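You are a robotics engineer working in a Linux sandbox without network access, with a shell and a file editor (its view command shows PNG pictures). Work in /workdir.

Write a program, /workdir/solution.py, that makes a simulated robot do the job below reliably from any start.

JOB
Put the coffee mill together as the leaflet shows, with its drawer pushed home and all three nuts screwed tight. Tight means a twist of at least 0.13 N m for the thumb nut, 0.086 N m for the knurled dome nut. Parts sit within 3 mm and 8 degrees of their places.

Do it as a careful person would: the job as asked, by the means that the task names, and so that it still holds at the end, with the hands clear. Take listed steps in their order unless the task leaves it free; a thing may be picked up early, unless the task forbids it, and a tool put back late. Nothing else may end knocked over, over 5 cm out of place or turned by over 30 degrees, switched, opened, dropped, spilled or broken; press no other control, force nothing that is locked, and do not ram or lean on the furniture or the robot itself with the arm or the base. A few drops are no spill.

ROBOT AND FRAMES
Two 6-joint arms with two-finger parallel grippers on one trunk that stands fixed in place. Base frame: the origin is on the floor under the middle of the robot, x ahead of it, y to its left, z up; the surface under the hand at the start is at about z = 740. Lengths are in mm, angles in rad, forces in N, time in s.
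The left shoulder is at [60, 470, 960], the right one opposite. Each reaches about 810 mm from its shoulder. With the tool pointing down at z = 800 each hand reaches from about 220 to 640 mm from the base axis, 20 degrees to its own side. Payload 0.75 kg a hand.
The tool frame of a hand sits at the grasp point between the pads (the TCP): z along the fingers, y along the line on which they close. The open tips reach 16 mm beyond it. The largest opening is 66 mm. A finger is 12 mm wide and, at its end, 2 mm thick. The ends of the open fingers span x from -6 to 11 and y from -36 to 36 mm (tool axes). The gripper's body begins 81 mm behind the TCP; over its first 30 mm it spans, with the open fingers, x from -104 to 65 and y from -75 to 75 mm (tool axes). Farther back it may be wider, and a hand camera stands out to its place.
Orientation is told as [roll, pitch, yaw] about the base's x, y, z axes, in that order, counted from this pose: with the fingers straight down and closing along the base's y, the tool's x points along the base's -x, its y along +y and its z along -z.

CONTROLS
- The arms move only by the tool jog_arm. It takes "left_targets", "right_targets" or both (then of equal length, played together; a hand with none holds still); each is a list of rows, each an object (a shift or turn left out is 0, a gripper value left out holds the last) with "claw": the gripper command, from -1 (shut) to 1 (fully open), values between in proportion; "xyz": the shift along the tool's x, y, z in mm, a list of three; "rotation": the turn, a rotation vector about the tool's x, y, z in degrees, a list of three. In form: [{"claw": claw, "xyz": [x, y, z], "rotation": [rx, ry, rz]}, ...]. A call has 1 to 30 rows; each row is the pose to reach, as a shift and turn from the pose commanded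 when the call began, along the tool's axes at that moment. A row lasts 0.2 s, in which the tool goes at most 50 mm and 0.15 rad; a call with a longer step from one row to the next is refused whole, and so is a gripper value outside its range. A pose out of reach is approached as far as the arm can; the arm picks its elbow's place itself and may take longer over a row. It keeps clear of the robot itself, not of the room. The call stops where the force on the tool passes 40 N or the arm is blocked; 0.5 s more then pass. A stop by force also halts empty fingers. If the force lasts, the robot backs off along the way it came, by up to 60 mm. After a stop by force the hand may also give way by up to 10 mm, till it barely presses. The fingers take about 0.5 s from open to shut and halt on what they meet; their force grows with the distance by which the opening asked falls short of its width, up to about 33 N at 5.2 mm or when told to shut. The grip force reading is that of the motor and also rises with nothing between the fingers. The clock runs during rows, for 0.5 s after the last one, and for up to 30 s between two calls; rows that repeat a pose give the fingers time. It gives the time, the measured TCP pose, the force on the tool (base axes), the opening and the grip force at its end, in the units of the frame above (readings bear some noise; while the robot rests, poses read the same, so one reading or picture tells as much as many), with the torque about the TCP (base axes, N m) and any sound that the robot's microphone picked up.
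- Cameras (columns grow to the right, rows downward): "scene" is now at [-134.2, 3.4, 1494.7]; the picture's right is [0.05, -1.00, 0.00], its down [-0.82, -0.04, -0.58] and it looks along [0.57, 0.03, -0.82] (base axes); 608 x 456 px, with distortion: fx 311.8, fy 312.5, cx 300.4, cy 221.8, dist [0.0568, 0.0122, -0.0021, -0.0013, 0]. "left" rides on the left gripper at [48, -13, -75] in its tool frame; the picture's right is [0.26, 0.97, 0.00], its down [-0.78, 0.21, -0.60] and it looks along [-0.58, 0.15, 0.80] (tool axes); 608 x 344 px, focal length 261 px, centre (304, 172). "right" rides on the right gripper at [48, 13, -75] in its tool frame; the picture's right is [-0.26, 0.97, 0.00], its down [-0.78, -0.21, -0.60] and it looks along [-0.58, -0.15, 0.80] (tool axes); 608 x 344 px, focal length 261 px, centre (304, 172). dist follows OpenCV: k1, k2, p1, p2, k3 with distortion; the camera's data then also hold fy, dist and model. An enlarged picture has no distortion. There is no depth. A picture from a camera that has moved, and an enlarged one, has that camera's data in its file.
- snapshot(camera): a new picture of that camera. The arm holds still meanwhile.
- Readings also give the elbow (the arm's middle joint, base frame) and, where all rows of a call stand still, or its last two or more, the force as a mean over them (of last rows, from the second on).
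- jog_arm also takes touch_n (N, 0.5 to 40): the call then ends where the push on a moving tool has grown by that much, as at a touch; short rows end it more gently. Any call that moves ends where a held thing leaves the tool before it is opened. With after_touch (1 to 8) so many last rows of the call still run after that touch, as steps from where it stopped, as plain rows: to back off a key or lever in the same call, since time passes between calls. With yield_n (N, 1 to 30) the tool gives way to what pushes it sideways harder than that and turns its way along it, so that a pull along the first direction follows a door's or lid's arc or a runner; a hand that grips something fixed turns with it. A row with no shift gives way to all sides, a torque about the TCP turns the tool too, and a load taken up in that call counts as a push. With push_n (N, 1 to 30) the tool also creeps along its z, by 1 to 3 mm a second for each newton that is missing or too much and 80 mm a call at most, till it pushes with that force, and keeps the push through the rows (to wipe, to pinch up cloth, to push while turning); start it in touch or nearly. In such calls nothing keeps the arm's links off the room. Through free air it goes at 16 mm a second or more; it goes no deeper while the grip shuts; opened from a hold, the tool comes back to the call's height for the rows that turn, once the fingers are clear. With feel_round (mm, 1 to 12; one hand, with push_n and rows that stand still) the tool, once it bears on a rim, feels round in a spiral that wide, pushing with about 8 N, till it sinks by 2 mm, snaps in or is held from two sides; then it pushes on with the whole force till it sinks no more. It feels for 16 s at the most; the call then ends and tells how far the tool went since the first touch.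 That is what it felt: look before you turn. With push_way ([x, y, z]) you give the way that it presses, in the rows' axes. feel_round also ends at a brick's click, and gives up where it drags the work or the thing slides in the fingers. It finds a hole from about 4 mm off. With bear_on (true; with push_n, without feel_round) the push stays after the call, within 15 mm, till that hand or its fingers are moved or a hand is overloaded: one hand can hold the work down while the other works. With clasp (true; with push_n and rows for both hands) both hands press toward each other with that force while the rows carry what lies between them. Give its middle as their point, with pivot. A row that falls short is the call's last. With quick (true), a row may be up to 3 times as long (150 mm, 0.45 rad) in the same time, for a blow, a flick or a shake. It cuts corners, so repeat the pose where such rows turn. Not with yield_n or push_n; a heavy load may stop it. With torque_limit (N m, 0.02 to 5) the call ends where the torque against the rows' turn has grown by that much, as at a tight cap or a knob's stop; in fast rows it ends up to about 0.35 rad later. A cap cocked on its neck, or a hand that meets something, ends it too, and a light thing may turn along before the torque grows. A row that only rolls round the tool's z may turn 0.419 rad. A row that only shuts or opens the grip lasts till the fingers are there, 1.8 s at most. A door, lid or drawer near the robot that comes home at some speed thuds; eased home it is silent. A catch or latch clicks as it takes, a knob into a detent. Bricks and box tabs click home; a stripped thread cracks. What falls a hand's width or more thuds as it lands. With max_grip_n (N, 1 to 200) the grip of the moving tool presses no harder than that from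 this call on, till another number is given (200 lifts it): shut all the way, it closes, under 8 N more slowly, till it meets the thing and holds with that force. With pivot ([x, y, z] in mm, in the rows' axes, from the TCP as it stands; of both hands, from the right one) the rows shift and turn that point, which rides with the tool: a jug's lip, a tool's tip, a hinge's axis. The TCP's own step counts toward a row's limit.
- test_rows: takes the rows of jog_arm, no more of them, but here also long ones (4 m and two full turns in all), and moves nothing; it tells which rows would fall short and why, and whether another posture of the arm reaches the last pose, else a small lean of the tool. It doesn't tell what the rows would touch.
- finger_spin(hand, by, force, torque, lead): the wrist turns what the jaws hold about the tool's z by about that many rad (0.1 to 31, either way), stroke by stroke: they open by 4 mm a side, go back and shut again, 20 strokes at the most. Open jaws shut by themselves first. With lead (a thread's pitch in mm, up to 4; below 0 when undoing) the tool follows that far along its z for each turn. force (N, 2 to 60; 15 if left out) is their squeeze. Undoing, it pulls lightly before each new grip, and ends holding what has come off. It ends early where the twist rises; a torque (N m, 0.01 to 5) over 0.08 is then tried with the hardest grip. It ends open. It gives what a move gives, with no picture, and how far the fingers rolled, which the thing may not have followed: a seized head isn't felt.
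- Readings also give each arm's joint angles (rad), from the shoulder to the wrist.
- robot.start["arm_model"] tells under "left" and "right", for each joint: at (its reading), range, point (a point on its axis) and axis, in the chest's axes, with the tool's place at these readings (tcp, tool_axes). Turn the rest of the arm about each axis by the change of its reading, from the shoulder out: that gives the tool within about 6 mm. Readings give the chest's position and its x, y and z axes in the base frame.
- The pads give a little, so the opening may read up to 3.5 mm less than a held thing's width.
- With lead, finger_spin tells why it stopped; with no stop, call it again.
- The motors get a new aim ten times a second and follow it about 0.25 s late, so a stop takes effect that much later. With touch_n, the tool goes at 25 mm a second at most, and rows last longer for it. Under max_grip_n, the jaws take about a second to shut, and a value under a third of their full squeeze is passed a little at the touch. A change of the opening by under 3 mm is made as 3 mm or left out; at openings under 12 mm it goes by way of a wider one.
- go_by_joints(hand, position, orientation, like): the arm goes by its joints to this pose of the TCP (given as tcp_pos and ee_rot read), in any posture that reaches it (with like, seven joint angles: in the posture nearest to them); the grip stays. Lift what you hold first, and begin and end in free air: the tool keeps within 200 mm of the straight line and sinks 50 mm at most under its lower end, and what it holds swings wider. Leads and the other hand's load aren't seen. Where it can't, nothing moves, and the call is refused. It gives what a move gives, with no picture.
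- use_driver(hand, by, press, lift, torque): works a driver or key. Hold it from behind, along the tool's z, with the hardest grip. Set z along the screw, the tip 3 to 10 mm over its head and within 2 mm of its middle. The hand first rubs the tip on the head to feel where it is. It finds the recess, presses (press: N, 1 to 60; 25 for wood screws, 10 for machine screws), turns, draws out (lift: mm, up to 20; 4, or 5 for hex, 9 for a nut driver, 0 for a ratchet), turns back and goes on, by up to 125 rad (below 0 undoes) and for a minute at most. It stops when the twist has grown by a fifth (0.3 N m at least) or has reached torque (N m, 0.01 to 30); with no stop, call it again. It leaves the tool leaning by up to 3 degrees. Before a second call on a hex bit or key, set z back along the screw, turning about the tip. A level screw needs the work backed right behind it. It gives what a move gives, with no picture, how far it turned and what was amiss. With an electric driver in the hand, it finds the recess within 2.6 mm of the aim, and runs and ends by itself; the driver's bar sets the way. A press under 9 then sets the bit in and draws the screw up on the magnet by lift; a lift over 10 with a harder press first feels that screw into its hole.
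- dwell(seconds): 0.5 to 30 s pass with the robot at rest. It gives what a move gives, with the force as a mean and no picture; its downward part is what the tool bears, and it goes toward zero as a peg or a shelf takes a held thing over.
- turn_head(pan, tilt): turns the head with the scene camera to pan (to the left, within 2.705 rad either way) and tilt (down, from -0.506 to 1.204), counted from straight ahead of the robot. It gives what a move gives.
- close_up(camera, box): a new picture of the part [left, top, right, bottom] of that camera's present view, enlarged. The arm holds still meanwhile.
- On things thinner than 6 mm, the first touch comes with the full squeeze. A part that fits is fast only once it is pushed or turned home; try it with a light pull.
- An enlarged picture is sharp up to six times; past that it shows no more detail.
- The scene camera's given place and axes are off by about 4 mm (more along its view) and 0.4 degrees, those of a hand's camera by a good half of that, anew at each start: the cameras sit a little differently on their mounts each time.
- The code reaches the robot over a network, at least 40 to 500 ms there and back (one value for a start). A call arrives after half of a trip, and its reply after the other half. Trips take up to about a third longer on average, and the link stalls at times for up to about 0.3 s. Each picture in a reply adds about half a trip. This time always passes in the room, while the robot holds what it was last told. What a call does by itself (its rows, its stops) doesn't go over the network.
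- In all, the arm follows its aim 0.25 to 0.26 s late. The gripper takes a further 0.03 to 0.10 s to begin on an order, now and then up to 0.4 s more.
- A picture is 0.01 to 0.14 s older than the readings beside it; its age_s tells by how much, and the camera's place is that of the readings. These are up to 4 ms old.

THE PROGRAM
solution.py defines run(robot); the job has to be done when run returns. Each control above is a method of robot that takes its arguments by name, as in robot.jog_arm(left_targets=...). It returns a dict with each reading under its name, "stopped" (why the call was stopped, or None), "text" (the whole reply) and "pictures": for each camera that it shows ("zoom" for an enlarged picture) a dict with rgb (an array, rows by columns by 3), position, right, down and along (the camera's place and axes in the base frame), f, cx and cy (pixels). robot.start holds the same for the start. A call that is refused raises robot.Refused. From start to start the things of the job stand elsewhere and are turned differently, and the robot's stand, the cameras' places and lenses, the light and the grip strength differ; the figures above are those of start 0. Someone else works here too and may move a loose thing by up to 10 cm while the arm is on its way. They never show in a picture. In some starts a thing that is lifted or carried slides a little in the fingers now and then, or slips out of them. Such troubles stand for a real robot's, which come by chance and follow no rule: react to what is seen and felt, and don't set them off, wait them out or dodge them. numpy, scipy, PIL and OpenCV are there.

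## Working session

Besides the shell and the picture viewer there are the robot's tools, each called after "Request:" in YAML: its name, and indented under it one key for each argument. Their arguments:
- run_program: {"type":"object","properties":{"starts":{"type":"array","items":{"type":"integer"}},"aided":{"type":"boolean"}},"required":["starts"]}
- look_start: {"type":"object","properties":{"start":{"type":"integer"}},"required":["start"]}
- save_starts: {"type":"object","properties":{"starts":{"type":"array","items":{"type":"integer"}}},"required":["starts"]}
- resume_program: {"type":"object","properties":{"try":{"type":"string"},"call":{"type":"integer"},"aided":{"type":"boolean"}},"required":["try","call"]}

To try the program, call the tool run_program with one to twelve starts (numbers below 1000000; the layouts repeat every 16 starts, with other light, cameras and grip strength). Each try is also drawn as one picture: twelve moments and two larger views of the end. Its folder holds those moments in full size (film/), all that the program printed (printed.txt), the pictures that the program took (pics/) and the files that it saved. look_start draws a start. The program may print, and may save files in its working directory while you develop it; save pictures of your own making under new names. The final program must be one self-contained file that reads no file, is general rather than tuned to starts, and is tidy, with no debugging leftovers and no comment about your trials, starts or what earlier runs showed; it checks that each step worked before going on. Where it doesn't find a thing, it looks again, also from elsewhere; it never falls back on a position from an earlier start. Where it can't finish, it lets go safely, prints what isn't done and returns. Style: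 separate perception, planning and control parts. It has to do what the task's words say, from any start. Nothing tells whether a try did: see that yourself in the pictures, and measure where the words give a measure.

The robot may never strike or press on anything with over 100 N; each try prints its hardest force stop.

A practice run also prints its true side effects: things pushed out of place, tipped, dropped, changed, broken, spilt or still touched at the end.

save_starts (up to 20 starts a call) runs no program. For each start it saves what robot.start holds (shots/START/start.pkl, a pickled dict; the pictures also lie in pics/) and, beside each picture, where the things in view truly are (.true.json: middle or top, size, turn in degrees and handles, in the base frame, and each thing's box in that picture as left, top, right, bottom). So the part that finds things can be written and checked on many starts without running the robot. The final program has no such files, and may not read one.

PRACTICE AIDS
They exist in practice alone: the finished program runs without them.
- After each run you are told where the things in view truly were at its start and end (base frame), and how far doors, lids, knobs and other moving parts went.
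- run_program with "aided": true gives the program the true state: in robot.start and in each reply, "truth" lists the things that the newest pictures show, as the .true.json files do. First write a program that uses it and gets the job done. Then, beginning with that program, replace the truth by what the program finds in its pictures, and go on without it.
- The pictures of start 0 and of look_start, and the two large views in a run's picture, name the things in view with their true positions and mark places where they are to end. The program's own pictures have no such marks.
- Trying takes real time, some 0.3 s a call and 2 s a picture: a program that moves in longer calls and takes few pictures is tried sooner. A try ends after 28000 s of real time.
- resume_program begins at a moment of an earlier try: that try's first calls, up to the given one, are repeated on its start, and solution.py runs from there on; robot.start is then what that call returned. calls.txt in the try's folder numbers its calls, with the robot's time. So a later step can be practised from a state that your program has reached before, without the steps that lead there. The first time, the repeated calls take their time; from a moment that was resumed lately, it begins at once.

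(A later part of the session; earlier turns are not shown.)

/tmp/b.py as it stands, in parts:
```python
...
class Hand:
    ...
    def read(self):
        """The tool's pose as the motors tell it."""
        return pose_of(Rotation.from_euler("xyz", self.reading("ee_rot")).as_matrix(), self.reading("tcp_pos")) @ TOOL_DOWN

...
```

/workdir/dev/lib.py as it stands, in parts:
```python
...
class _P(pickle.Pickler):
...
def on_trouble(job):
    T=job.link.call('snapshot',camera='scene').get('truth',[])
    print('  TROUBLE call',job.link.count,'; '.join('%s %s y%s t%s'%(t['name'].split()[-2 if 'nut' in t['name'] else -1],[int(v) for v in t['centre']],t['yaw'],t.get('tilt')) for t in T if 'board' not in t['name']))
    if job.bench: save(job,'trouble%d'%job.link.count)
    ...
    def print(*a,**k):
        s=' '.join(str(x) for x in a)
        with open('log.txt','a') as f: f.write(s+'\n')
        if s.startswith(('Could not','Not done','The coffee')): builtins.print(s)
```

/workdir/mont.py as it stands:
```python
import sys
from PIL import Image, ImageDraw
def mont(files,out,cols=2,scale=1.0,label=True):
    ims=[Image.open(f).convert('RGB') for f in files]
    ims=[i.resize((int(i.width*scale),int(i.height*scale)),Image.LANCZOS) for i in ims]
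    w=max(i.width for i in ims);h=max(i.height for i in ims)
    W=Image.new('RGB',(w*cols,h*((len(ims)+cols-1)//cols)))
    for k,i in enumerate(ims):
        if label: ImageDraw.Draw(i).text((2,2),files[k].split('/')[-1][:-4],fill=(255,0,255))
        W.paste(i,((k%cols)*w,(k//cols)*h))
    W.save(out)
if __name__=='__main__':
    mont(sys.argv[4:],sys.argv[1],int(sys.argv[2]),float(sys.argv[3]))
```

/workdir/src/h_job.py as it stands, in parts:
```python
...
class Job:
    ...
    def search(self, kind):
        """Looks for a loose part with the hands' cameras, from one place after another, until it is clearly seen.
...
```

Request:
run_program:
  starts: [40,41,42,43,44,45,46,47,52,53,54,55]
  aided: true

```text
start 40: the program ran to its end; ended at 1260 s after 815 calls; force stops 1, the hardest at 40 N; side effects: none; picture: runs/043_start40/film.png
truly, at the start (base frame, mm): coffee mill box middle [459.0, 16.0, 791.0], turned -114.0 degrees; mill drawer middle [536.0, 329.0, 769.0], turned -148.0 degrees; ring burr middle [570.0, 181.0, 762.0], turned -36.0 degrees; burr spindle middle [636.0, 201.0, 804.0], turned -84.0 degrees; mill hopper middle [644.0, -262.0, 776.0], turned 2.0 degrees; mill crank middle [408.0, -277.0, 765.0], turned 59.0 degrees; thumb nut middle [475.0, -126.0, 758.0], turned -129.0 degrees; thumb nut middle [521.0, -141.0, 758.0], turned -173.0 degrees; knurled dome nut middle [496.0, -332.0, 750.0], turned 156.0 degrees; burr board middle [562.0, 238.0, 752.0], turned -84.0 degrees; hopper board middle [545.0, -205.0, 745.0], turned -90.0 degrees
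truly, at the end (base frame, mm): coffee mill box middle [306.0, -80.0, 791.0], turned -178.0 degrees; mill drawer middle [305.0, -51.0, 769.0], turned -177.0 degrees; ring burr middle [305.0, -80.0, 827.0], turned -118.0 degrees; burr spindle middle [305.0, -80.0, 855.0], turned -73.0 degrees; mill hopper middle [305.0, -80.0, 853.0], turned 47.0 degrees; mill crank middle [262.0, -80.0, 903.0], turned -179.0 degrees; thumb nut middle [256.0, -135.0, 839.0], turned -89.0 degrees; thumb nut middle [356.0, -26.0, 839.0], turned -157.0 degrees; knurled dome nut middle [303.0, -79.0, 908.0], turned 63.0 degrees
The coffee mill is put together.

start 41: the program ran to its end; ended at 1306 s after 816 calls; force stops 0; side effects: none; picture: runs/043_start41/film.png
truly, at the start (base frame, mm): coffee mill box middle [525.0, -40.0, 791.0], turned 17.0 degrees; mill drawer middle [457.0, 220.0, 769.0], turned 3.0 degrees; ring burr middle [574.0, 216.0, 762.0], turned -49.0 degrees; burr spindle middle [625.0, 133.0, 804.0], turned -86.0 degrees; mill hopper middle [605.0, -255.0, 776.0], turned -90.0 degrees; mill crank middle [464.0, -284.0, 768.0], turned -36.0 degrees; thumb nut middle [536.0, -186.0, 758.0], turned -124.0 degrees; thumb nut middle [478.0, -168.0, 758.0], turned 136.0 degrees; knurled dome nut middle [379.0, -297.0, 750.0], turned -12.0 degrees; burr board middle [552.0, 173.0, 752.0], turned -86.0 degrees; hopper board middle [545.0, -255.0, 745.0], turned -90.0 degrees
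truly, at the end (base frame, mm): coffee mill box middle [307.0, -72.0, 791.0], turned 173.0 degrees; mill drawer middle [310.0, -43.0, 769.0], turned 173.0 degrees; ring burr middle [307.0, -72.0, 827.0], turned -67.0 degrees; burr spindle middle [307.0, -72.0, 855.0], turned -84.0 degrees; mill hopper middle [307.0, -71.0, 853.0], turned -142.0 degrees; mill crank middle [265.0, -65.0, 903.0], turned 172.0 degrees; thumb nut middle [365.0, -27.0, 839.0], turned -98.0 degrees; thumb nut middle [249.0, -117.0, 839.0], turned 158.0 degrees; knurled dome nut middle [306.0, -71.0, 908.0], turned 19.0 degrees
Could not put on the second thumb nut: the thumb nut is not where it was.
The coffee mill is put together.

start 42: the program ran to its end; ended at 1394 s after 781 calls; force stops 0; side effects: none; picture: runs/043_start42/film.png
truly, at the start (base frame, mm): coffee mill box middle [500.0, -48.0, 791.0], turned -84.0 degrees; mill drawer middle [572.0, 105.0, 769.0], turned -174.0 degrees; ring burr middle [431.0, 248.0, 759.0], turned -111.0 degrees; burr spindle middle [629.0, 126.0, 804.0], turned -88.0 degrees; mill hopper middle [635.0, -346.0, 776.0], turned 139.0 degrees; mill crank middle [440.0, -290.0, 768.0], turned 94.0 degrees; thumb nut middle [520.0, -195.0, 758.0], turned 90.0 degrees; thumb nut middle [520.0, -255.0, 758.0], turned 90.0 degrees; knurled dome nut middle [460.0, -373.0, 750.0], turned 100.0 degrees; burr board middle [558.0, 168.0, 752.0], turned -88.0 degrees; hopper board middle [545.0, -255.0, 745.0], turned -90.0 degrees
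truly, at the end (base frame, mm): coffee mill box middle [289.0, -76.0, 791.0], turned -175.0 degrees; mill drawer middle [285.0, -47.0, 769.0], turned -175.0 degrees; ring burr middle [289.0, -76.0, 827.0], turned -55.0 degrees; burr spindle middle [288.0, -76.0, 855.0], turned -72.0 degrees; mill hopper middle [288.0, -76.0, 853.0], turned 50.0 degrees; mill crank middle [245.0, -79.0, 903.0], turned -176.0 degrees; thumb nut middle [242.0, -132.0, 839.0], turned 108.0 degrees; thumb nut middle [336.0, -20.0, 839.0], turned 126.0 degrees; knurled dome nut middle [287.0, -76.0, 908.0], turned 74.0 degrees
Could not put in the drawer: the drawer is not where it was.
The coffee mill is put together.

start 43: the program ran to its end; ended at 1249 s after 729 calls; force stops 0; side effects: none; picture: runs/043_start43/film.png
truly, at the start (base frame, mm): coffee mill box middle [566.0, 5.0, 791.0], turned 82.0 degrees; mill drawer middle [432.0, 261.0, 769.0], turned -48.0 degrees; ring burr middle [567.0, 301.0, 760.0], turned -86.0 degrees; burr spindle middle [626.0, 151.0, 804.0], turned -91.0 degrees; mill hopper middle [605.0, -205.0, 776.0], turned -90.0 degrees; mill crank middle [408.0, -300.0, 765.0], turned 55.0 degrees; thumb nut middle [534.0, -148.0, 758.0], turned 108.0 degrees; thumb nut middle [600.0, -331.0, 748.0], turned 16.0 degrees; knurled dome nut middle [546.0, -337.0, 750.0], turned 88.0 degrees; burr board middle [557.0, 198.0, 752.0], turned -91.0 degrees
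truly, at the end (base frame, mm): coffee mill box middle [300.0, -77.0, 791.0], turned 177.0 degrees; mill drawer middle [301.0, -48.0, 769.0], turned 177.0 degrees; ring burr middle [301.0, -77.0, 827.0], turned 117.0 degrees; burr spindle middle [300.0, -77.0, 855.0], turned -137.0 degrees; mill hopper middle [301.0, -76.0, 853.0], turned -138.0 degrees; mill crank middle [390.0, -294.0, 751.0], turned 70.0 degrees; thumb nut middle [246.0, -127.0, 839.0], turned -95.0 degrees; thumb nut middle [355.0, -27.0, 839.0], turned 18.0 degrees; knurled dome nut middle [546.0, -337.0, 750.0], turned 88.0 degrees
Could not bring the box within reach: the box is not where it was.
Could not bring the box within reach: the box is not where it was.
Could not put on the crank: the crank has slipped out of the fingers.
Could not put on the crank: the crank is not where it was.
Could not put on the crank: the crank is not where it was.
Could not put on the crank: no crank is in sight.
Could not put on the crank: the crank is not where it was.
Not done: put on the crank, put on the dome nut, tighten the dome nut, turn the crank as the leaflet shows, see that the drawer is still home.

start 44: the program ran to its end; ended at 1296 s after 835 calls; force stops 0; side effects: none; picture: runs/043_start44/film.png
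truly, at the start (base frame, mm): coffee mill box middle [493.0, -76.0, 791.0], turned -106.0 degrees; mill drawer middle [521.0, 239.0, 769.0], turned 70.0 degrees; ring burr middle [630.0, 224.0, 762.0], turned 157.0 degrees; burr spindle middle [641.0, 94.0, 804.0], turned -90.0 degrees; mill hopper middle [620.0, -355.0, 776.0], turned 3.0 degrees; mill crank middle [460.0, -306.0, 768.0], turned -90.0 degrees; thumb nut middle [480.0, -231.0, 758.0], turned -88.0 degrees; thumb nut middle [527.0, -236.0, 758.0], turned 117.0 degrees; knurled dome nut middle [377.0, -333.0, 750.0], turned 105.0 degrees; burr board middle [571.0, 138.0, 752.0], turned -90.0 degrees; hopper board middle [545.0, -305.0, 745.0], turned -90.0 degrees
truly, at the end (base frame, mm): coffee mill box middle [289.0, -75.0, 791.0], turned -172.0 degrees; mill drawer middle [284.0, -45.0, 769.0], turned -171.0 degrees; ring burr middle [288.0, -75.0, 827.0], turned 128.0 degrees; burr spindle middle [288.0, -75.0, 855.0], turned -68.0 degrees; mill hopper middle [288.0, -75.0, 853.0], turned -126.0 degrees; mill crank middle [246.0, -81.0, 903.0], turned -172.0 degrees; thumb nut middle [245.0, -134.0, 839.0], turned -66.0 degrees; thumb nut middle [333.0, -16.0, 839.0], turned 124.0 degrees; knurled dome nut middle [287.0, -75.0, 908.0], turned 145.0 degrees
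truly, parts that move: light switch rocker turns from -7 (shut) to 7 (open) degrees: -7 at the start, -7 to -7 on the way, -7 at the end
Could not put on the hopper: the hopper has slipped out of the fingers.
The coffee mill is put together.

start 45: the program ran to its end; ended at 1489 s after 829 calls; force stops 0; side effects: none; picture: runs/043_start45/film.png
truly, at the start (base frame, mm): coffee mill box middle [439.0, 14.0, 791.0], turned -64.0 degrees; mill drawer middle [589.0, 280.0, 769.0], turned 63.0 degrees; ring burr middle [446.0, 158.0, 762.0], turned 74.0 degrees; burr spindle middle [615.0, 180.0, 804.0], turned -90.0 degrees; mill hopper middle [605.0, -205.0, 776.0], turned -90.0 degrees; mill crank middle [390.0, -278.0, 764.0], turned -1.0 degrees; thumb nut middle [460.0, -139.0, 758.0], turned -5.0 degrees; thumb nut middle [520.0, -205.0, 758.0], turned 90.0 degrees; knurled dome nut middle [475.0, -255.0, 760.0], turned 70.0 degrees; burr board middle [545.0, 225.0, 752.0], turned -90.0 degrees; hopper board middle [545.0, -205.0, 745.0], turned -90.0 degrees
truly, at the end (base frame, mm): coffee mill box middle [297.0, -87.0, 791.0], turned -177.0 degrees; mill drawer middle [295.0, -58.0, 769.0], turned -177.0 degrees; ring burr middle [297.0, -87.0, 827.0], turned -57.0 degrees; burr spindle middle [297.0, -87.0, 855.0], turned -75.0 degrees; mill hopper middle [297.0, -87.0, 853.0], turned -132.0 degrees; mill crank middle [254.0, -88.0, 903.0], turned -178.0 degrees; thumb nut middle [248.0, -142.0, 839.0], turned 156.0 degrees; thumb nut middle [347.0, -33.0, 839.0], turned 114.0 degrees; knurled dome nut middle [295.0, -87.0, 908.0], turned -11.0 degrees
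The coffee mill is put together.

start 46: the program ran to its end; ended at 1554 s after 787 calls; force stops 0; side effects: none; picture: runs/043_start46/film.png
truly, at the start (base frame, mm): coffee mill box middle [480.0, 1.0, 791.0], turned 100.0 degrees; mill drawer middle [493.0, 314.0, 769.0], turned -112.0 degrees; ring burr middle [623.0, 293.0, 762.0], turned 159.0 degrees; burr spindle middle [620.0, 186.0, 804.0], turned -82.0 degrees; mill hopper middle [605.0, -205.0, 776.0], turned -90.0 degrees; mill crank middle [561.0, -326.0, 758.0], turned 179.0 degrees; thumb nut middle [432.0, -131.0, 758.0], turned 68.0 degrees; thumb nut middle [512.0, -189.0, 758.0], turned 23.0 degrees; knurled dome nut middle [414.0, -312.0, 750.0], turned -75.0 degrees; hopper board middle [545.0, -205.0, 745.0], turned -90.0 degrees; burr board middle [544.0, 220.0, 752.0], turned -82.0 degrees
truly, at the end (base frame, mm): coffee mill box middle [292.0, -79.0, 791.0], turned 180.0 degrees; mill drawer middle [292.0, -50.0, 769.0], turned 180.0 degrees; ring burr middle [292.0, -78.0, 827.0], turned 60.0 degrees; burr spindle middle [292.0, -79.0, 855.0], turned -17.0 degrees; mill hopper middle [292.0, -78.0, 853.0], turned -135.0 degrees; mill crank middle [249.0, -77.0, 903.0], turned 179.0 degrees; thumb nut middle [239.0, -130.0, 839.0], turned -164.0 degrees; thumb nut middle [344.0, -27.0, 839.0], turned 20.0 degrees; knurled dome nut middle [291.0, -78.0, 908.0], turned -37.0 degrees
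The coffee mill is put together.

start 47: the program ran to its end; ended at 1290 s after 788 calls; force stops 0; side effects: none; picture: runs/043_start47/film.png
truly, at the start (base frame, mm): coffee mill box middle [521.0, -46.0, 791.0], turned -81.0 degrees; mill drawer middle [498.0, 248.0, 769.0], turned 162.0 degrees; ring burr middle [405.0, 142.0, 758.0], turned 163.0 degrees; burr spindle middle [611.0, 117.0, 804.0], turned -95.0 degrees; mill hopper middle [605.0, -255.0, 776.0], turned -90.0 degrees; mill crank middle [460.0, -256.0, 768.0], turned -90.0 degrees; thumb nut middle [525.0, -167.0, 758.0], turned 162.0 degrees; thumb nut middle [533.0, -216.0, 758.0], turned 41.0 degrees; knurled dome nut middle [485.0, -381.0, 750.0], turned 93.0 degrees; hopper board middle [545.0, -255.0, 745.0], turned -90.0 degrees; burr board middle [545.0, 168.0, 752.0], turned -95.0 degrees
truly, at the end (base frame, mm): coffee mill box middle [295.0, -73.0, 791.0], turned -174.0 degrees; mill drawer middle [291.0, -44.0, 769.0], turned -174.0 degrees; ring burr middle [294.0, -72.0, 827.0], turned 66.0 degrees; burr spindle middle [294.0, -72.0, 855.0], turned -131.0 degrees; mill hopper middle [294.0, -72.0, 853.0], turned -129.0 degrees; mill crank middle [252.0, -75.0, 903.0], turned -175.0 degrees; thumb nut middle [248.0, -130.0, 839.0], turned -41.0 degrees; thumb nut middle [341.0, -16.0, 839.0], turned 31.0 degrees; knurled dome nut middle [293.0, -72.0, 908.0], turned 73.0 degrees
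The coffee mill is put together.

start 52: the program ran to its end; ended at 1429 s after 816 calls; force stops 0; side effects: none; picture: runs/043_start52/film.png
truly, at the start (base frame, mm): coffee mill box middle [525.0, 17.0, 791.0], turned -79.0 degrees; mill drawer middle [474.0, 335.0, 767.0], turned -109.0 degrees; ring burr middle [447.0, 147.0, 762.0], turned 16.0 degrees; burr spindle middle [620.0, 181.0, 804.0], turned -89.0 degrees; mill hopper middle [621.0, -198.0, 776.0], turned -89.0 degrees; mill crank middle [433.0, -246.0, 768.0], turned -46.0 degrees; thumb nut middle [442.0, -136.0, 758.0], turned -4.0 degrees; thumb nut middle [533.0, -209.0, 758.0], turned -153.0 degrees; knurled dome nut middle [445.0, -335.0, 750.0], turned -177.0 degrees; burr board middle [549.0, 224.0, 752.0], turned -89.0 degrees; hopper board middle [561.0, -199.0, 745.0], turned -89.0 degrees
truly, at the end (base frame, mm): coffee mill box middle [289.0, -90.0, 791.0], turned -180.0 degrees; mill drawer middle [288.0, -60.0, 769.0], turned -179.0 degrees; ring burr middle [289.0, -90.0, 827.0], turned -119.0 degrees; burr spindle middle [288.0, -89.0, 855.0], turned -76.0 degrees; mill hopper middle [289.0, -89.0, 853.0], turned -135.0 degrees; mill crank middle [246.0, -88.0, 903.0], turned 179.0 degrees; thumb nut middle [237.0, -142.0, 839.0], turned 111.0 degrees; thumb nut middle [340.0, -37.0, 839.0], turned -143.0 degrees; knurled dome nut middle [288.0, -89.0, 908.0], turned -169.0 degrees
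Could not put in the drawer: the drawer is not where it was.
The coffee mill is put together.

start 53: the program ran to its end; ended at 1405 s after 810 calls; force stops 0; side effects: none; picture: runs/043_start53/film.png
truly, at the start (base frame, mm): coffee mill box middle [487.0, 61.0, 791.0], turned -94.0 degrees; mill drawer middle [477.0, 384.0, 767.0], turned -156.0 degrees; ring burr middle [460.0, 189.0, 762.0], turned 163.0 degrees; burr spindle middle [615.0, 230.0, 804.0], turned -90.0 degrees; mill hopper middle [622.0, -267.0, 775.0], turned 92.0 degrees; mill crank middle [501.0, -297.0, 758.0], turned 144.0 degrees; thumb nut middle [443.0, -150.0, 758.0], turned 40.0 degrees; thumb nut middle [522.0, -66.0, 758.0], turned -99.0 degrees; knurled dome nut middle [369.0, -194.0, 750.0], turned -111.0 degrees; hopper board middle [545.0, -155.0, 745.0], turned -90.0 degrees; burr board middle [545.0, 275.0, 752.0], turned -90.0 degrees
truly, at the end (base frame, mm): coffee mill box middle [314.0, -99.0, 791.0], turned -178.0 degrees; mill drawer middle [312.0, -69.0, 769.0], turned -178.0 degrees; ring burr middle [313.0, -99.0, 827.0], turned -178.0 degrees; burr spindle middle [313.0, -99.0, 855.0], turned -131.0 degrees; mill hopper middle [313.0, -99.0, 853.0], turned -133.0 degrees; mill crank middle [271.0, -100.0, 903.0], turned -178.0 degrees; thumb nut middle [264.0, -152.0, 839.0], turned 113.0 degrees; thumb nut middle [364.0, -45.0, 839.0], turned -26.0 degrees; knurled dome nut middle [312.0, -99.0, 908.0], turned 32.0 degrees
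The coffee mill is put together.

start 54: the program ran to its end; ended at 1324 s after 850 calls; force stops 0; side effects: none; picture: runs/043_start54/film.png
truly, at the start (base frame, mm): coffee mill box middle [520.0, 9.0, 791.0], turned -92.0 degrees; mill drawer middle [459.0, 285.0, 769.0], turned -27.0 degrees; ring burr middle [562.0, 181.0, 762.0], turned 32.0 degrees; burr spindle middle [626.0, 194.0, 804.0], turned -86.0 degrees; mill hopper middle [613.0, -192.0, 776.0], turned 100.0 degrees; mill crank middle [472.0, -265.0, 768.0], turned 86.0 degrees; thumb nut middle [521.0, -129.0, 758.0], turned 50.0 degrees; thumb nut middle [476.0, -138.0, 758.0], turned -129.0 degrees; knurled dome nut middle [401.0, -288.0, 750.0], turned 174.0 degrees; burr board middle [554.0, 235.0, 752.0], turned -86.0 degrees; hopper board middle [545.0, -205.0, 745.0], turned -90.0 degrees
truly, at the end (base frame, mm): coffee mill box middle [303.0, -82.0, 791.0], turned -179.0 degrees; mill drawer middle [302.0, -53.0, 769.0], turned -179.0 degrees; ring burr middle [302.0, -82.0, 827.0], turned -59.0 degrees; burr spindle middle [302.0, -83.0, 855.0], turned -75.0 degrees; mill hopper middle [303.0, -82.0, 853.0], turned 47.0 degrees; mill crank middle [260.0, -83.0, 903.0], turned -179.0 degrees; thumb nut middle [353.0, -29.0, 839.0], turned -22.0 degrees; thumb nut middle [252.0, -136.0, 839.0], turned 90.0 degrees; knurled dome nut middle [301.0, -82.0, 908.0], turned 169.0 degrees
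The coffee mill is put together.

start 55: the program crashed; ended at 124 s after 83 calls; force stops 0; side effects: none; picture: runs/043_start55/film.png
truly, at the start (base frame, mm): coffee mill box middle [496.0, 7.0, 791.0], turned 20.0 degrees; mill drawer middle [445.0, 291.0, 769.0], turned -58.0 degrees; ring burr middle [616.0, 273.0, 762.0], turned -27.0 degrees; burr spindle middle [626.0, 179.0, 804.0], turned -88.0 degrees; mill hopper middle [630.0, -248.0, 776.0], turned -92.0 degrees; mill crank middle [480.0, -226.0, 768.0], turned 20.0 degrees; thumb nut middle [536.0, -116.0, 758.0], turned 176.0 degrees; thumb nut middle [471.0, -120.0, 758.0], turned -70.0 degrees; knurled dome nut middle [459.0, -308.0, 760.0], turned 31.0 degrees; hopper board middle [545.0, -205.0, 745.0], turned -90.0 degrees; burr board middle [554.0, 222.0, 752.0], turned -88.0 degrees
truly, at the end (base frame, mm): coffee mill box middle [295.0, -70.0, 791.0], turned 177.0 degrees; mill drawer middle [297.0, -41.0, 769.0], turned 177.0 degrees; ring burr middle [622.0, 281.0, 762.0], turned -27.0 degrees; burr spindle middle [626.0, 179.0, 804.0], turned -88.0 degrees; mill hopper middle [630.0, -248.0, 776.0], turned -92.0 degrees; mill crank middle [480.0, -226.0, 768.0], turned 20.0 degrees; thumb nut middle [536.0, -116.0, 758.0], turned 176.0 degrees; thumb nut middle [471.0, -120.0, 758.0], turned -70.0 degrees; knurled dome nut middle [459.0, -308.0, 760.0], turned 31.0 degrees; burr board middle [554.0, 222.0, 752.0], turned -88.0 degrees; coffee mill leaflet middle [808.0, 64.0, 873.0], turned -89.0 degrees; light switch rocker middle [935.0, 500.0, 1093.0], turned to -7.0 degrees (shut -7.0, open 7.0)
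truly, parts that move: light switch rocker turns from -7 (shut) to 7 (open) degrees: -7 at the start, -7 to -7 on the way, -7 at the end
Could not put in the ring burr: the ring has slipped out of the fingers.
Traceback (most recent call last):
  File "/workdir/src/j_run.py", line 26, in attempt
    action(job, *([step] if step else []))
    ~~~~~~^^^^^^^^^^^^^^^^^^^^^^^^^^^^^^^^
  File "/workdir/src/i_steps.py", line 134, in fit_part
    hand, margin, least = lower_part(job, step), None, 0.25
                          ~~~~~~~~~~^^^^^^^^^^^
  File "/workdir/src/i_steps.py", line 119, in lower_part
    insertion.come()
    ~~~~~~~~~~~~~~^^
  File "/workdir/src/h_job.py", line 238, in come
    hand.travel_to(start, job.bench.room())
    ~~~~~~~~~~~~~~^^^^^^^^^^^^^^^^^^^^^^^^^
  File "/workdir/src/g_hand.py", line 134, in travel_to
    return self.follow(lambda share: course(share) - self.offsets, 25.0 if self.load else 35.0, opening=opening)
           ~~~~~~~~~~~^^^^^^^^^^^^^^^^^^^^^^^^^^^^^^^^^^^^^^^^^^^^^^^^^^^^^^^^^^^^^^^^^^^^^^^^^^^^^^^^^^^^^^^^^^
  File "/workdir/src/g_hand.py", line 120, in follow
    reply = self.play(part, **options)
  File "/workdir/src/g_hand.py", line 107, in play
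    raise Trouble(f"the {name} has slipped out of the fingers")
<run_path>.Trouble: the ring has slipped out of the fingers

During handling of the above exception, another exception occurred:

Traceback (most recent call last):
  File "/workdir/src/j_run.py", line 44, in run
    undone = work(job, TASKS)
  File "/workdir/src/j_run.py", line 36, in work
    if not attempt(job, *task):
           ~~~~~~~^^^^^^^^^^^^
  File "/workdir/src/j_run.py", line 30, in attempt
    on_trouble(job)  #dev
    ~~~~~~~~~~^^^^^
  File "<string>", line 73, in on_trouble
  File "<string>", line 73, in <genexpr>
KeyError: 'yaw'
```

```bash
cd /workdir; sed -i "s/t\['yaw'\],t.get('tilt')) for t in T if 'board'/t.get('yaw'),t.get('tilt')) for t in T if 'board'/" dev/lib.py; grep -n "t.get('yaw')" dev/lib.py | wc -l; head -40 runs/043_start43/log.txt | cut -c1-330; echo ...; awk '/DONE tighten the second/,0' runs/043_start43/log.txt | cut -c1-130 | sed 's/TROUBLE.*/TROUBLE/' ; grep TROUBLE runs/043_start43/log.txt | grep -o "call [0-9]*\|crank [^;]*"
```

```text
1
  [1] other 0.78 n475 [ 0.7 -2.1 -0.4  0.1  0.   0.2]
  [2] other 0.77 n493 [-0.7 -1.   1.2  0.1 -0.   0. ]
  [3] box 0.63 n453 [ 1.8  0.5 -0.4  1.6 -1.6 -0.6]
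  [4] box 0.56 n463 [  3.1 -10.   -5.2   0.1   1.2  -4.5]
  [5] box 0.69 n423 [ 0.2  0.2 -6.1  0.1  0.3  0.1]
DONE find the parts t=33
== SAVED t00 call 18
  [6] box 0.76 n286 [-1.2  2.2  3.1  0.3 -0.7 -0.6]
  [7] box 0.79 n305 [ 0.3  1.1 -0.3 -0.1 -0.   0.3]
  STOP 26 jog_arm stopped in row 5 (right hand): the held thing left the tool; the commanded pose is now the measured one
  [8] box 0.08 n242 [10.8 -7.3  0.4 -0.  -0.2  3.5]
Could not bring the box within reach: the box is not where it was.
  TROUBLE call 30 box [556, -2, 791] y82.0 t0; drawer [432, 261, 769] y-48.0 t12; burr [567, 301, 760] y-86.0 t21; spindle [626, 151, 804] y-91.0 t0; hopper [605, -205, 776] y-90.0 t0; crank [408, -300, 765] y55.0 t12; thumb [534, -148, 758] y108.0 t0; thumb [600, -331, 748] y16.0 t0; dome [546, -337, 750] y88.0 t0; leaflet [820
== SAVED trouble30 call 30
  [9] box 0.29 n424 [23.3 -4.  -2.5  0.2 -0.1 -0.3]
  [10] box 0.65 n389 [-5.3  2.1 -1.5 -0.5  0.8 -0.8]
  [11] box 0.71 n258 [-0.4 -0.6  0.6  0.2  0.2  0.5]
  STOP 50 jog_arm stopped in row 11 (right hand): the held thing left the tool; the commanded pose is now the measured one
  [12] box 0.26 n341 [10.8  4.9  1.7  0.1  0.3  2.7]
Could not bring the box within reach: the box is not where it was.
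  TROUBLE call 54 box [305, -19, 791] y123.0 t0; drawer [432, 261, 769] y-48.0 t12; burr [567, 301, 760] y-86.0 t21; spindle [626, 151, 804] y-91.0 t0; hopper [605, -205, 776] y-90.0 t0; crank [408, -300, 765] y55.0 t12; thumb [600, -331, 748] y16.0 t0; dome [546, -337, 750] y88.0 t0
== SAVED trouble54 call 54
  [13] box 0.70 n417 [  9.1   7.   -8.1  -0.   -0.  -13.7]
  [14] box 0.82 n282 [-1.   2.4 -0.3  0.1 -0.1  0.1]
  [15] box 0.76 n317 [ 0.5  0.1 -0.1  0.1 -0.   0.1]
  [16] box 0.80 n291 [-0.5  0.1  0.  -0.3  0.3 -0.3]
DONE bring the box within reach t=133
== SAVED t01 call 72
PICK drawer left 24 0.7
  [17] drawer 0.68 n472 [ 3.2 -1.6  1.2 -0.1 -0.4  0.8]
  [18] drawer 0.65 n528 [-0.2  0.4  0.2  0.2 -0.1  0. ]
  opening 55.1 [ 0.51 -0.15 -0.75 -0.15  0.04  0.08] 24.8
  [19] drawer 0.61 n540 [ 0.2  0.1 -0.1  0.2 -0.2  0. ]
  held [-0.22  0.01 -0.63 -0.   -0.27  0.02] 55.1
  [20] drawer 0.64 n427 [ 0.   0.4  0.2  0.3 -0.   0.1]
  [21] box 0.61 n304 [-2.6 -5.5  0.7 -0.3  0.   0.2]
  feed 105.0 [  0.7 105. ] [-4.2  8.9  1.7]
  feed 100.0 [ 1.1 99.4] [-4.4  8.9  1.8]
  [22] drawer 0.63 n429 [ 0.  -0.1 -0.2 -0.1 -0.1 -0. ]
  [23] box 0.60 n317 [ 0.3  0.2 -0.1 -0.1 -0.   0.3]
...
DONE tighten the second thumb nut t=982
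== SAVED t10 call 560
PICK crank right 10 2.3
  [114] crank 0.63 n205 [ 8.1  3.3  1.6  0.2 -0.8 -0.2]
  [115] crank 0.61 n265 [-1.  -0.9  0.7 -0.1  0.1 -0.1]
  opening 19.8 [ 0.18 -0.03 -1.24  0.03 -0.24  0.07] 25.2
  [116] crank 0.61 n259 [-0.2  0.1  0.5  0.7  0.3  0.4]
  held [ 0.37  0.17 -1.24 -0.71 -0.2  -0.06] 19.8
  STOP 570 jog_arm stopped in row 7 (right hand): the held thing left the tool; the commanded pose is now the measured one
Could not put on the crank: the crank has slipped out of the fingers.
  TROUBLE
== SAVED trouble571 call 571
  [117] box 0.58 n381 [-1.4 -5.2 -4.7 -0.4  0.  -0.6]
  CLOSE 0.3 253 [ 381. -286.  755.] [ 378. -288.  762.] 8
  SCAN right [ 374. -287.  745.] 0.28 [ 382. -285.  763.] 16
  CLOSE 0.27 236 [ 382. -284.  757.] [ 379. -286.  763.] 7
  SCAN right [408. -95. 745.] 0.28 [ 408. -244.  762.] 17
  CLOSE 0.05 263 [ 413. -251.  775.] [ 414. -251.  770.] 16
  SCAN right [ 540. -290.  745.] 0.27 [ 419. -222.  763.] 12
  CLOSE 0.22 413 [ 418. -229.  760.] [ 417. -233.  772.] 22
  SCAN right [540.   0. 745.] 0.21 [540. 139. 764.] 19
  CLOSE 0.05 146 [530. 128. 768.] [522. 114. 780.] 34
  SCAN left [540. 290. 745.] 0.0 [41.  0. 18.] 0
  SCAN right [ 320. -290.  745.] 0.37 [ 380. -284.  763.] 6
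  CLOSE 0.38 242 [ 380. -284.  763.] [ 382. -283.  760.] 4
  SCAN left [320.   0. 745.] 0.0 [41.  0. 18.] 0
  SCAN left [320. 290. 745.] 0.0 [41.  0. 18.] 0
  SCAN right [300. -76. 826.] 0.0 [41.  0. 18.] 0
PICK crank right 4 1.6
  [118] crank 0.21 n201 [-2.6 -4.  -1.4 -6.1  4.2 -6.2]
Could not put on the crank: the crank is not where it was.
  TROUBLE
== SAVED trouble610 call 610
  [119] box 0.58 n381 [-0.1 -0.6 -4.7 -0.4  0.  -0. ]
  CLOSE 0.3 252 [ 382. -287.  756.] [ 379. -288.  762.] 7
  SCAN right [ 375. -288.  745.] 0.34 [ 374. -286.  762.] 25
  CLOSE 0.36 265 [ 377. -284.  753.] [ 371. -287.  765.] 29
  SCAN right [408. -95. 745.] 0.3 [ 399. -238.  763.] 9
  CLOSE 0.1 255 [ 397. -238.  764.] [ 396. -238.  774.] 23
  SCAN right [ 540. -290.  745.] 0.29 [ 434. -256.  761.] 4
  CLOSE 0.25 393 [ 436. -254.  759.] [ 435. -257.  771.] 9
  SCAN right [540.   0. 745.] 0.28 [562. 116. 763.] 25
  CLOSE 0.5 150 [558. 114. 771.] [551. 104. 780.] 32
  SCAN left [540. 290. 745.] 0.0 [41.  0. 18.] 0
  SCAN right [ 320. -290.  745.] 0.4 [ 370. -287.  762.] 25
  CLOSE 0.41 268 [ 367. -287.  769.] [ 369. -286.  765.] 26
  SCAN left [320.   0. 745.] 0.0 [41.  0. 18.] 0
  SCAN left [320. 290. 745.] 0.0 [41.  0. 18.] 0
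  SCAN right [300. -76. 826.] 0.0 [41.  0. 18.] 0
PICK crank left 26 8.3
  [120] crank 0.10 n201 [-5.3 14.6 -4.2  4.2  1.3  0.7]
Could not put on the crank: the crank is not where it was.
  TROUBLE
== SAVED trouble650 call 650
  [121] box 0.58 n381 [-0.  -0.6 -4.8 -0.4  0.  -0. ]
  CLOSE 0.31 250 [ 381. -287.  756.] [ 378. -289.  762.] 8
  SCAN right [ 374. -287.  745.] 0.36 [ 374. -287.  760.] 24
  CLOSE 0.36 261 [ 378. -285.  752.] [ 372. -287.  764.] 28
  SCAN right [409. -95. 745.] 0.29 [ 399. -238.  763.] 10
  CLOSE 0.08 236 [ 398. -238.  761.] [ 396. -238.  770.] 18
  SCAN right [ 540. -290.  745.] 0.29 [ 416. -296.  761.] 5
  CLOSE 0.2 383 [ 419. -281.  763.] [ 419. -282.  769.] 19
  SCAN right [540.   0. 745.] 0.23 [544. 146. 761.] 17
  CLOSE 0.05 117 [540. 152. 764.] [532. 138. 776.] 29
  SCAN left [540. 290. 745.] 0.0 [41.  0. 18.] 0
  SCAN right [ 320. -290.  745.] 0.34 [ 380. -284.  762.] 5
  CLOSE 0.38 245 [ 381. -284.  762.] [ 382. -284.  761.] 5
  SCAN left [320.   0. 745.] 0.0 [41.  0. 18.] 0
  SCAN left [320. 290. 745.] 0.0 [41.  0. 18.] 0
  SCAN right [300. -76. 826.] 0.0 [41.  0. 18.] 0
Could not put on the crank: no crank is in sight.
  TROUBLE
== SAVED trouble687 call 687
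  [122] box 0.58 n380 [-0.  -0.6 -4.8 -0.4  0.   0. ]
  CLOSE 0.29 252 [ 381. -287.  754.] [ 378. -288.  761.] 7
  SCAN right [ 375. -288.  745.] 0.31 [ 387. -288.  760.] 32
  CLOSE 0.41 244 [ 388. -286.  764.] [ 388. -287.  765.] 46
  SCAN right [409. -95. 745.] 0.27 [ 389. -232.  763.] 1
  CLOSE 0.08 203 [ 381. -232.  770.] [ 381. -232.  769.] 13
  SCAN right [ 540. -290.  745.] 0.27 [ 436. -255.  761.] 5
  CLOSE 0.23 422 [ 435. -255.  777.] [ 436. -254.  774.] 10
  SCAN right [540.   0. 745.] 0.27 [563. 113. 764.] 21
  CLOSE 0.16 220 [562. 115. 761.] [553. 102. 773.] 41
  SCAN left [540. 290. 745.] 0.0 [41.  0. 18.] 0
  SCAN right [ 320. -290.  745.] 0.37 [ 380. -285.  764.] 7
  CLOSE 0.39 235 [ 379. -284.  762.] [ 379. -284.  763.] 7
  SCAN left [320.   0. 745.] 0.0 [41.  0. 18.] 0
  SCAN left [320. 290. 745.] 0.0 [41.  0. 18.] 0
  SCAN right [300. -76. 826.] 0.0 [41.  0. 18.] 0
PICK crank right 33 7.5
  [123] crank 0.37 n212 [ 0.1 -2.  -2.3 -5.1  4.  -3.3]
  [124] crank 0.32 n274 [ 1.1 -0.1  2.2  1.9  0.6 -1.9]
Could not put on the crank: the crank is not where it was.
  TROUBLE
== SAVED trouble728 call 728
Not done: put on the crank, put on the dome nut, tighten the dome nut, turn the crank as the leaflet shows, see that the drawer is
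call 30
crank [408, -300, 765] y55.0 t12
call 54
crank [408, -300, 765] y55.0 t12
call 571
crank [390, -294, 751] y70.0 t90
call 610
crank [390, -294, 751] y70.0 t90
call 650
crank [390, -294, 751] y70.0 t90
call 687
crank [390, -294, 751] y70.0 t90
call 728
crank [390, -294, 751] y70.0 t90
```

```bash
cd /workdir && grep -n -B12 -A12 "STOP.*[Ff]orce" runs/043_start40/log.txt | cut -c1-200; grep -h "STOP" runs/043_start*/log.txt | sed 's/STOP [0-9]*//; s/[0-9.]\+/N/g' | sort | uniq -c; grep -h SOUND runs/043_start*/log.txt | cut -c1-150
```

```text
297-  feed 9.5 [0.3 8.9] [1.3 3.6 1.9]
298-  [121] crank 0.52 n221 [ 0.1 -0.2  0.3 -0.4 -0.3 -0.1]
299-  [122] box 0.50 n270 [0.2 0.1 0.  0.1 0.  0.2]
300-  seen [0.5 1.6] [0.7 1.6 3.2]
301-  [123] box 0.62 n291 [-0.8  0.1  0.2 -0.1  0.   0.3]
302-  [124] crank 0.57 n143 [-0.3 -0.1 -0.   0.4  0.3 -0.6]
303-  CHECK crank [ 0.29  0.07 -0.02 -0.43 -0.25 -0.61] 0.57
304-DONE put on the crank t=889
305-== SAVED t11 call 594
306-PICK dome nut right 5 1.2
307-  [125] dome nut 0.53 n154 [-4.9  1.9 -0.8  0.3 -0.4  0. ]
308-  [126] dome nut 0.47 n242 [ 0.3 -0.2 -1.1  0.2 -0.1 -0.3]
309:  STOP 603 jog_arm stopped in row 3 (right hand): the force on the tool passed its limit at 40 N (the readings are from after the stop); the commanded pose is now the measured one
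310-  opening 19.4 [ 0.43  0.94 -1.51  0.01  0.22  0.14] 33.1
311-  [127] dome nut 0.38 n162 [ 2.6  1.8  4.2 -0.5 -0.1  0.1]
312-  held [-0.68 -0.57  2.66  0.38  0.7  -0.  ] 19.4
313-  [128] dome nut 0.52 n65 [-0.7 -0.2  2.4  0.5 -0.5 -0. ]
314-  [129] box 0.61 n255 [ 0.5 -0.3  1.5  0.1 -0.1 -0.3]
315-  feed 13.4 [ 1.4 13.5] [-6.1 -7.  -1. ]
316-  [130] dome nut 0.56 n127 [-0.7  0.1  2.3  0.6 -0.3 -0.1]
317-  [131] box 0.60 n179 [ 0.4  0.1 -0.2  0.  -0.2  0.4]
318-  feed 13.6 [ 0.7 12.1] [-6.  -7.8 -2.1]
319-  feed 9.6 [ 0.7 11. ] [1.8 2.3 1.8]
320-  feed 8.5 [1.5 5.9] [2.1 3.5 2.5]
321-  feed 6.1 [1.1 5.7] [-1.3 -1.2  0.6]
      1    jog_arm stopped in row N (left hand): the held thing left the tool; the commanded pose is now the measured one
      1    jog_arm stopped in row N (right hand): the force on the tool passed its limit at N N (the readings are from after the stop); the commanded pose is now the measured one
      4    jog_arm stopped in row N (right hand): the held thing left the tool; the commanded pose is now the measured one
     32    jog_arm stopped in row N (right hand): the torque grew by the amount asked; the commanded pose is now the measured one
```

```bash
cd /workdir && python3 - <<'EOF'
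import glob,re
for f in sorted(glob.glob('runs/0*_start*/log.txt')):
    L=open(f).read().split('\n')
    for i,l in enumerate(L):
        m=re.search(r'the (.*?) has slipped out|: (it) has slipped',l.split(':',1)[-1] if 'Could' in l else '')
        if m and l.startswith('Could'):
            name=(m[1] or '?'); key={'ring':'burr','thumb nut':'thumb','dome nut':'dome'}.get(name,name)
            deliberate=any('DROP' in x for x in L[max(0,i-3):i])
            t=re.findall(key+r' \[[^;]*',L[i+1]) if i+1<len(L) else ''
            if deliberate and not f.startswith('runs/038'): continue
            print(f[5:-8],'DELIB' if deliberate else 'natural',name,t,[x[:60] for x in L[i-1:i] if 'STOP' in x or 'DROP' in x])
EOF
sed -n 598,606p runs/043_start40/calls.txt | cut -c1-260; ls runs | sed 's/_start.*//' | uniq -c | tr '\n' ' '
```

```text
036_start15 natural thumb nut ['thumb [525, -167, 758] y175.0 t0', 'thumb [533, -216, 758] y41.0 t0'] ['  STOP 216 jog_arm stopped in row 5 (right hand): the held t']
036_start2 natural hopper ['hopper [592, -106, 776] y-94.0 t0'] ['  STOP 153 jog_arm stopped in row 6 (right hand): the held t']
037_start26 natural thumb nut ['thumb [521, -192, 758] y97.0 t0', 'thumb [520, -255, 758] y90.0 t0'] ['  STOP 203 jog_arm stopped in row 5 (right hand): the held t']
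037_start29 natural dome nut ['dome [394, -98, 751] y68.0 t90'] []
038_start0 DELIB ring ['burr [402, 212, 752] y87.0 t0'] ['DROP ring plain [397. 217. 800.] strain 0.0']
038_start0 natural ring ['burr [401, 213, 752] y87.0 t0'] ['  STOP 115 jog_arm stopped in row 5 (left hand): the held th']
038_start0 DELIB spindle ['spindle [324, 19, 749] y-78.0 t97'] []
038_start1 DELIB spindle ['spindle [667, -15, 749] y-53.0 t97'] ['DROP spindle plain [619. 147. 830.] strain 0.847862900248760']
038_start10 DELIB ring ['burr [376, 73, 752] y-110.0 t0'] ['DROP ring plain [354.  79. 823.] strain 0.0']
038_start10 DELIB thumb nut ['thumb [464, -162, 758] y90.0 t0', 'thumb [520, -255, 758] y90.0 t0'] ['DROP thumb nut plain [ 465. -166.  784.] strain 0.0']
038_start11 natural spindle ['spindle [274, -106, 844] y-29.0 t90'] ['  STOP 159 jog_arm stopped in row 6 (left hand): the held th']
038_start2 DELIB spindle ['spindle [527, 95, 749] y-126.0 t97'] ['DROP spindle plain [474. 136. 796.] strain 0.0']
038_start2 natural spindle ['spindle [544, 70, 749] y70.0 t97'] ['  STOP 141 jog_arm stopped in row 4 (left hand): the held th']
038_start2 DELIB hopper ['hopper [599, -104, 776] y-91.0 t0'] ['DROP hopper plain [ 605. -108.  820.] strain 1.4163840175326']
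038_start2 natural crank ['crank [383, -144, 758] y38.0 t0'] ['  STOP 344 jog_arm stopped in row 5 (right hand): the held t']
038_start3 DELIB drawer ['drawer [432, 119, 769] y-39.0 t90'] ['DROP drawer plain [429. 122. 822.] strain 0.0']
038_start5 DELIB drawer ['drawer [470, 362, 769] y-156.0 t0'] ['DROP drawer plain [466. 366. 778.] strain 0.0']
038_start5 DELIB spindle ['spindle [515, 136, 794] y-90.0 t0'] ['DROP spindle plain [513. 137. 808.] strain 0.002928379819375']
038_start5 DELIB hopper ['hopper [506, -188, 776] y92.0 t0'] ['DROP hopper plain [ 504. -186.  795.] strain 0.0039031921941']
038_start5 DELIB thumb nut ['thumb [405, -115, 748] y40.0 t0', 'thumb [522, -66, 758] y-99.0 t0'] ['DROP thumb nut tilt [ 401. -120.  800.] strain 0.0']
038_start5 DELIB thumb nut ['thumb [481, -159, 758] y41.0 t0', 'thumb [257, -111, 845] y-127.0 t0'] ['DROP thumb nut plain [ 480. -161.  803.] strain 1.1005892884']
038_start6 DELIB spindle ['spindle [469, 129, 755] y85.0 t88'] ['DROP spindle plain [542. 121. 807.] strain 0.026458240907028']
038_start6 DELIB thumb nut ['thumb [521, -129, 758] y50.0 t0', 'thumb [455, -130, 758] y-128.0 t0'] ['DROP thumb nut plain [ 453. -130.  776.] strain 0.0068233806']
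038_start6 DELIB thumb nut ['thumb [523, -129, 758] y50.0 t0', 'thumb [255, -131, 845] y29.0 t0'] ['DROP thumb nut tilt [ 448. -113.  800.] strain inf']
038_start6 DELIB dome nut ['dome [389, -168, 751] y46.0 t90'] ['DROP dome nut plain [ 348. -180.  785.] strain 0.0']
038_start7 DELIB spindle ['spindle [616, 83, 749] y169.0 t97'] ['DROP spindle plain [554. 128. 817.] strain 0.053376196617614']
038_start7 DELIB hopper ['hopper [597, -204, 787] y-84.0 t76'] ['DROP hopper plain [ 562. -212.  827.] strain 0.0']
038_start8 DELIB drawer ['drawer [468, 212, 769] y-148.0 t0'] ['DROP drawer plain [471. 216. 840.] strain 0.0']
038_start8 DELIB ring ['burr [540, 154, 762] y-36.0 t0'] ['DROP ring plain [539. 155. 782.] strain 0.000679662064230815']
038_start8 DELIB spindle ['spindle [485, 75, 794] y-85.0 t0'] ['DROP spindle plain [490.  77. 816.] strain 0.022871519477659']
038_start8 DELIB thumb nut ['thumb [258, -133, 845] y-67.0 t0', 'thumb [440, -116, 758] y-172.0 t0'] ['DROP thumb nut plain [ 440. -120.  802.] strain 0.0']
038_start8 DELIB dome nut ['dome [370, -176, 751] y-162.0 t90'] ['DROP dome nut plain [ 422. -241.  797.] strain 0.0']
038_start9 DELIB ring ['burr [390, 15, 757] y-10.0 t166'] ['DROP ring plain [374.  15. 796.] strain 0.007646925794279359']
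038_start9 DELIB spindle ['spindle [535, -4, 749] y-104.0 t97'] []
038_start9 DELIB thumb nut ['thumb [536, -186, 758] y-124.0 t0', 'thumb [475, -164, 758] y141.0 t0'] ['DROP thumb nut plain [ 471. -166.  793.] strain 0.0']
038_start9 DELIB dome nut ['dome [347, -196, 750] y-20.0 t0'] ['DROP dome nut plain [ 342. -195.  799.] strain 0.0']
041_start12 natural thumb nut ['thumb [247, -129, 845] y-52.0 t0', 'thumb [529, -238, 758] y110.0 t0'] ['  STOP 378 jog_arm stopped in row 5 (right hand): the held t']
041_start13 natural hopper ['hopper [605, -208, 776] y-90.0 t0'] ['  STOP 235 jog_arm stopped in row 5 (right hand): the held t']
042_start12 natural thumb nut ['thumb [248, -130, 845] y-51.0 t0', 'thumb [579, -283, 759] y-100.0 t90'] []
042_start39 natural hopper ['hopper [628, -249, 776] y-92.0 t0'] []
043_start43 natural crank ['crank [390, -294, 751] y70.0 t90'] ['  STOP 570 jog_arm stopped in row 7 (right hand): the held t']
043_start44 natural hopper ['hopper [619, -357, 776] y8.0 t0'] ['  STOP 185 jog_arm stopped in row 4 (right hand): the held t']
043_start55 natural ring [] ['  STOP 82 jog_arm stopped in row 4 (left hand): the held thi']
598 897.9 s close_up
599 899.3 s jog_arm
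600 900.5 s jog_arm
601 901.7 s jog_arm
602 902.9 s jog_arm
603 904.1 s jog_arm
604 905.3 s jog_arm
605 906.5 s jog_arm
606 908.0 s jog_arm
      1 002       1 003       1 004       1 005       1 006       3 007      12 008       4 009       2 010       1 011       1 012       1 013       1 014       1 015       1 016       2 017       1 018       1 019       1 020       1 021       1 022       1 023       1 024       1 025       1 026       1 027       1 028       1 029       1 030       1 031       1 032       1 033       1 034      12 035      12 036      12 037      12 038       1 039       1 040      12 041      12 042      12 043 
```

```bash
cd /workdir && cat src/b_shapes.py; python3 mont.py pics/m.png 2 1 runs/043_start40/fits/12{5,6,7}.png runs/043_start43/fits/123.png
```

```text
# =============================================================================
# Perception: the shapes of the parts, each standing on z = 0 as it does in the mill.
# =============================================================================

TABLE_Z = 740.0
BOARD_Z = 750.0
HERE = np.eye(4)
HEX_CORNERS = np.arange(30.0, 360.0, 60.0)
ROUND = np.arange(0.0, 360.0, 15.0)

LID_Z = 86.0
POCKET_Z = 74.0
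STUD_XY = 52.0
STUD_TOP = 102.7


def box_mesh():
    """The drawer's opening faces -y."""
    angles = [30, 45, 90, 135, 150, 210, 225, 270, 315, 330]
    lid = capped(polygon(140, 4, POCKET_Z + 0.6, angles), polygon(140, 4, LID_Z - 0.1, angles),
                 polygon(45.9, 6, LID_Z, angles), polygon(45.9, 6, POCKET_Z + 0.7, angles))
    walls = [block((-60, -29.2), (-60, 60), (9.5, 42.5)), block((29.2, 60), (-60, 60), (9.5, 42.5)),
             block((-29.2, 29.2), (30, 60), (9.5, 42.5)), block((-60, 60), (-60, 60), (42.5, POCKET_Z - 2))]
    stud = lathe([(2.8, LID_Z), (2.8, STUD_TOP - 1), (1.8, STUD_TOP)], 16)
    floor = POCKET_Z + 0.7
    washer = lathe([(16.1, floor), (16.1, floor + 0.1), (6.9, floor + 0.1), (6.9, floor)], hollow=True)
    bore = lathe([(4.6, floor), (4.6, floor + 0.1), (4.4, floor + 0.1), (4.4, floor)], hollow=True)
    return Mesh(lid, block((-70, 70), (-70, 70), (0, 9.2)), *walls, washer, bore,
                block((-25, 25), (-60.3, -60), (54.2, 66)),
                *(stud + [side * STUD_XY, side * STUD_XY, 0] for side in (1, -1)))


def drawer_mesh():
    """The knob points to -y."""
    outside, inside = ((-28, 28), (-31.6, 57)), ((-24.2, 24.2), (-32.1, 53.2))
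    tray = capped(rectangle(*outside, 0), rectangle(*outside, 30.5), rectangle(*inside, 30.5), rectangle(*inside, 3.9))
    knob = lathe([(5, 0), (5, 4.9), (7.9, 4.9), (7.9, 16.1), (5, 19)], 20)
    return Mesh(tray, block((-29, 29), (-38, -31.6), (0.8, 38.2)), apply(shift(0, -38, 19.9) @ turn(X, 90), knob))


def ring_mesh():
    return Mesh(looped(polygon(44, 6, 0, ROUND), polygon(44, 6, 24, ROUND), circle(16, 24), circle(16, 0)))


def spindle_mesh():
    return Mesh(lathe([(3, 0), (4, 1), (4, 14), (12.6, 14), (12.6, 19.5), (7.8, 36), (5, 36), (5, 85)]),
                capped(polygon(7.2, 6, 85, HEX_CORNERS), polygon(7.2, 6, 96.7, HEX_CORNERS)),
                lathe([(2.4, 96.7), (2.4, 106.7), (1.6, 107.5)], 16))


def hopper_mesh():
    """The ears lie along x, the bridge along y."""
    lofts = [lathe([(33.1, 0), (33.1, 11.9), (31.1, 11.9), (42, 41.8), (38.9, 41.8), (28, 11.9), (28, 0)], 32, True),
             lathe([(11.05, 40.8), (11.05, 51.9), (7.5, 51.9), (5.65, 49.6), (5.65, 40.8)], hollow=True)]
    ear = lathe([(11.05, 0), (11.05, 3.6), (4.7, 3.6), (3.9, 2.8), (3.9, 0)], 20, True) + X * STUD_XY * 2 ** 0.5
    for side in (HERE, turn(Z, 180)):
        for loft in (ear, block((32, 64.5), (-8, 8), (0, 3.1)), block((-5.9, 5.9), (9.5, 41.7), (42.4, 50.2))):
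            lofts.append(apply(side, loft))
    return Mesh(*lofts)


def crank_mesh():
    """The hub is on the z axis, the knob towards x."""
    hub = looped(circle(10, 0), circle(10, 12), polygon(7.8, 6, 12, ROUND), polygon(7.8, 6, 0, ROUND))
    knob = lathe([(7.5, 4.5), (11.2, 11), (12.1, 30.1), (8, 36)]) + X * 80
    return Mesh(hub, block((8.4, 85.5), (-5.45, 5.45), (0, 4.5)), knob)


def thumb_nut_mesh():
    return Mesh(lathe([(9.9, 0), (9.9, 16), (4.2, 16), (3.3, 15.1), (3.3, 0)], hollow=True))


def dome_nut_mesh():
    dome = [(10.9 * np.cos(angle), 12.95 + 8.7 * np.sin(angle)) for angle in np.radians(np.arange(0, 81, 16))]
    return Mesh(lathe([(11, 0), (11, 12.95), *dome]))


def finger_lofts(opening, root):
    """Both fingers in the tool frame, from their tips back to z = root."""
    def section(z):
        back = (16.0 - z) / 50
        inner = opening / 2 + 0.2 + 4.76 * back
        return rectangle((-1.33 - 17.7 * back, 8.67 + 9.8 * back), (inner, inner + 1.4 + 16.4 * back), z)

    finger = capped(section(root), section(16.0))
    return [finger, (finger * [1, -1, 1])[:, ::-1]]


def finger_lines(opening):
    """The fingers' ends with the notches in their faces: lines that are fixed to the hand."""
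    def section(z):
        back, inner = (-1.82 - z) / 50, opening / 2 + 0.2 + 4.76 * (16.0 - z) / 50
        return rectangle((2.41 - 17.7 * back, 2.41 + 10.0 * back), (inner - 0.01, inner), z)

    notch = capped(section(-42.0), section(-1.83))
    return Mesh(*finger_lofts(opening, -42.0), notch, (notch * [1, -1, 1])[:, ::-1])


def finger_screen(opening):
    """A little more than all that the fingers hide from the hand's camera."""
    inner = opening / 2
    blade = capped(rectangle((-34, 26), (inner + 7.6, inner + 34), -72), rectangle((-21.5, 20), (inner + 4.7, inner + 26), -38),
                   rectangle((-1.8, 9.2), (inner - 0.2, inner + 2.2), 16.5))
    knuckle = capped(rectangle((-32, 36), (inner + 9, inner + 40), -72), rectangle((-28, 36), (inner + 9, inner + 36), -54),
                     rectangle((-21.5, 20), (inner + 9, inner + 26), -38))
    return Mesh(*(side for loft in (blade, knuckle) for side in (loft, (loft * [1, -1, 1])[:, ::-1])))


BOX, DRAWER, RING, SPINDLE = box_mesh(), drawer_mesh(), ring_mesh(), spindle_mesh()
HOPPER, CRANK, THUMB_NUT, DOME_NUT = hopper_mesh(), crank_mesh(), thumb_nut_mesh(), dome_nut_mesh()
CUP = Mesh(lathe([(16, 0), (16, 14), (4.5, 14), (4.5, 0)], hollow=True))
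```

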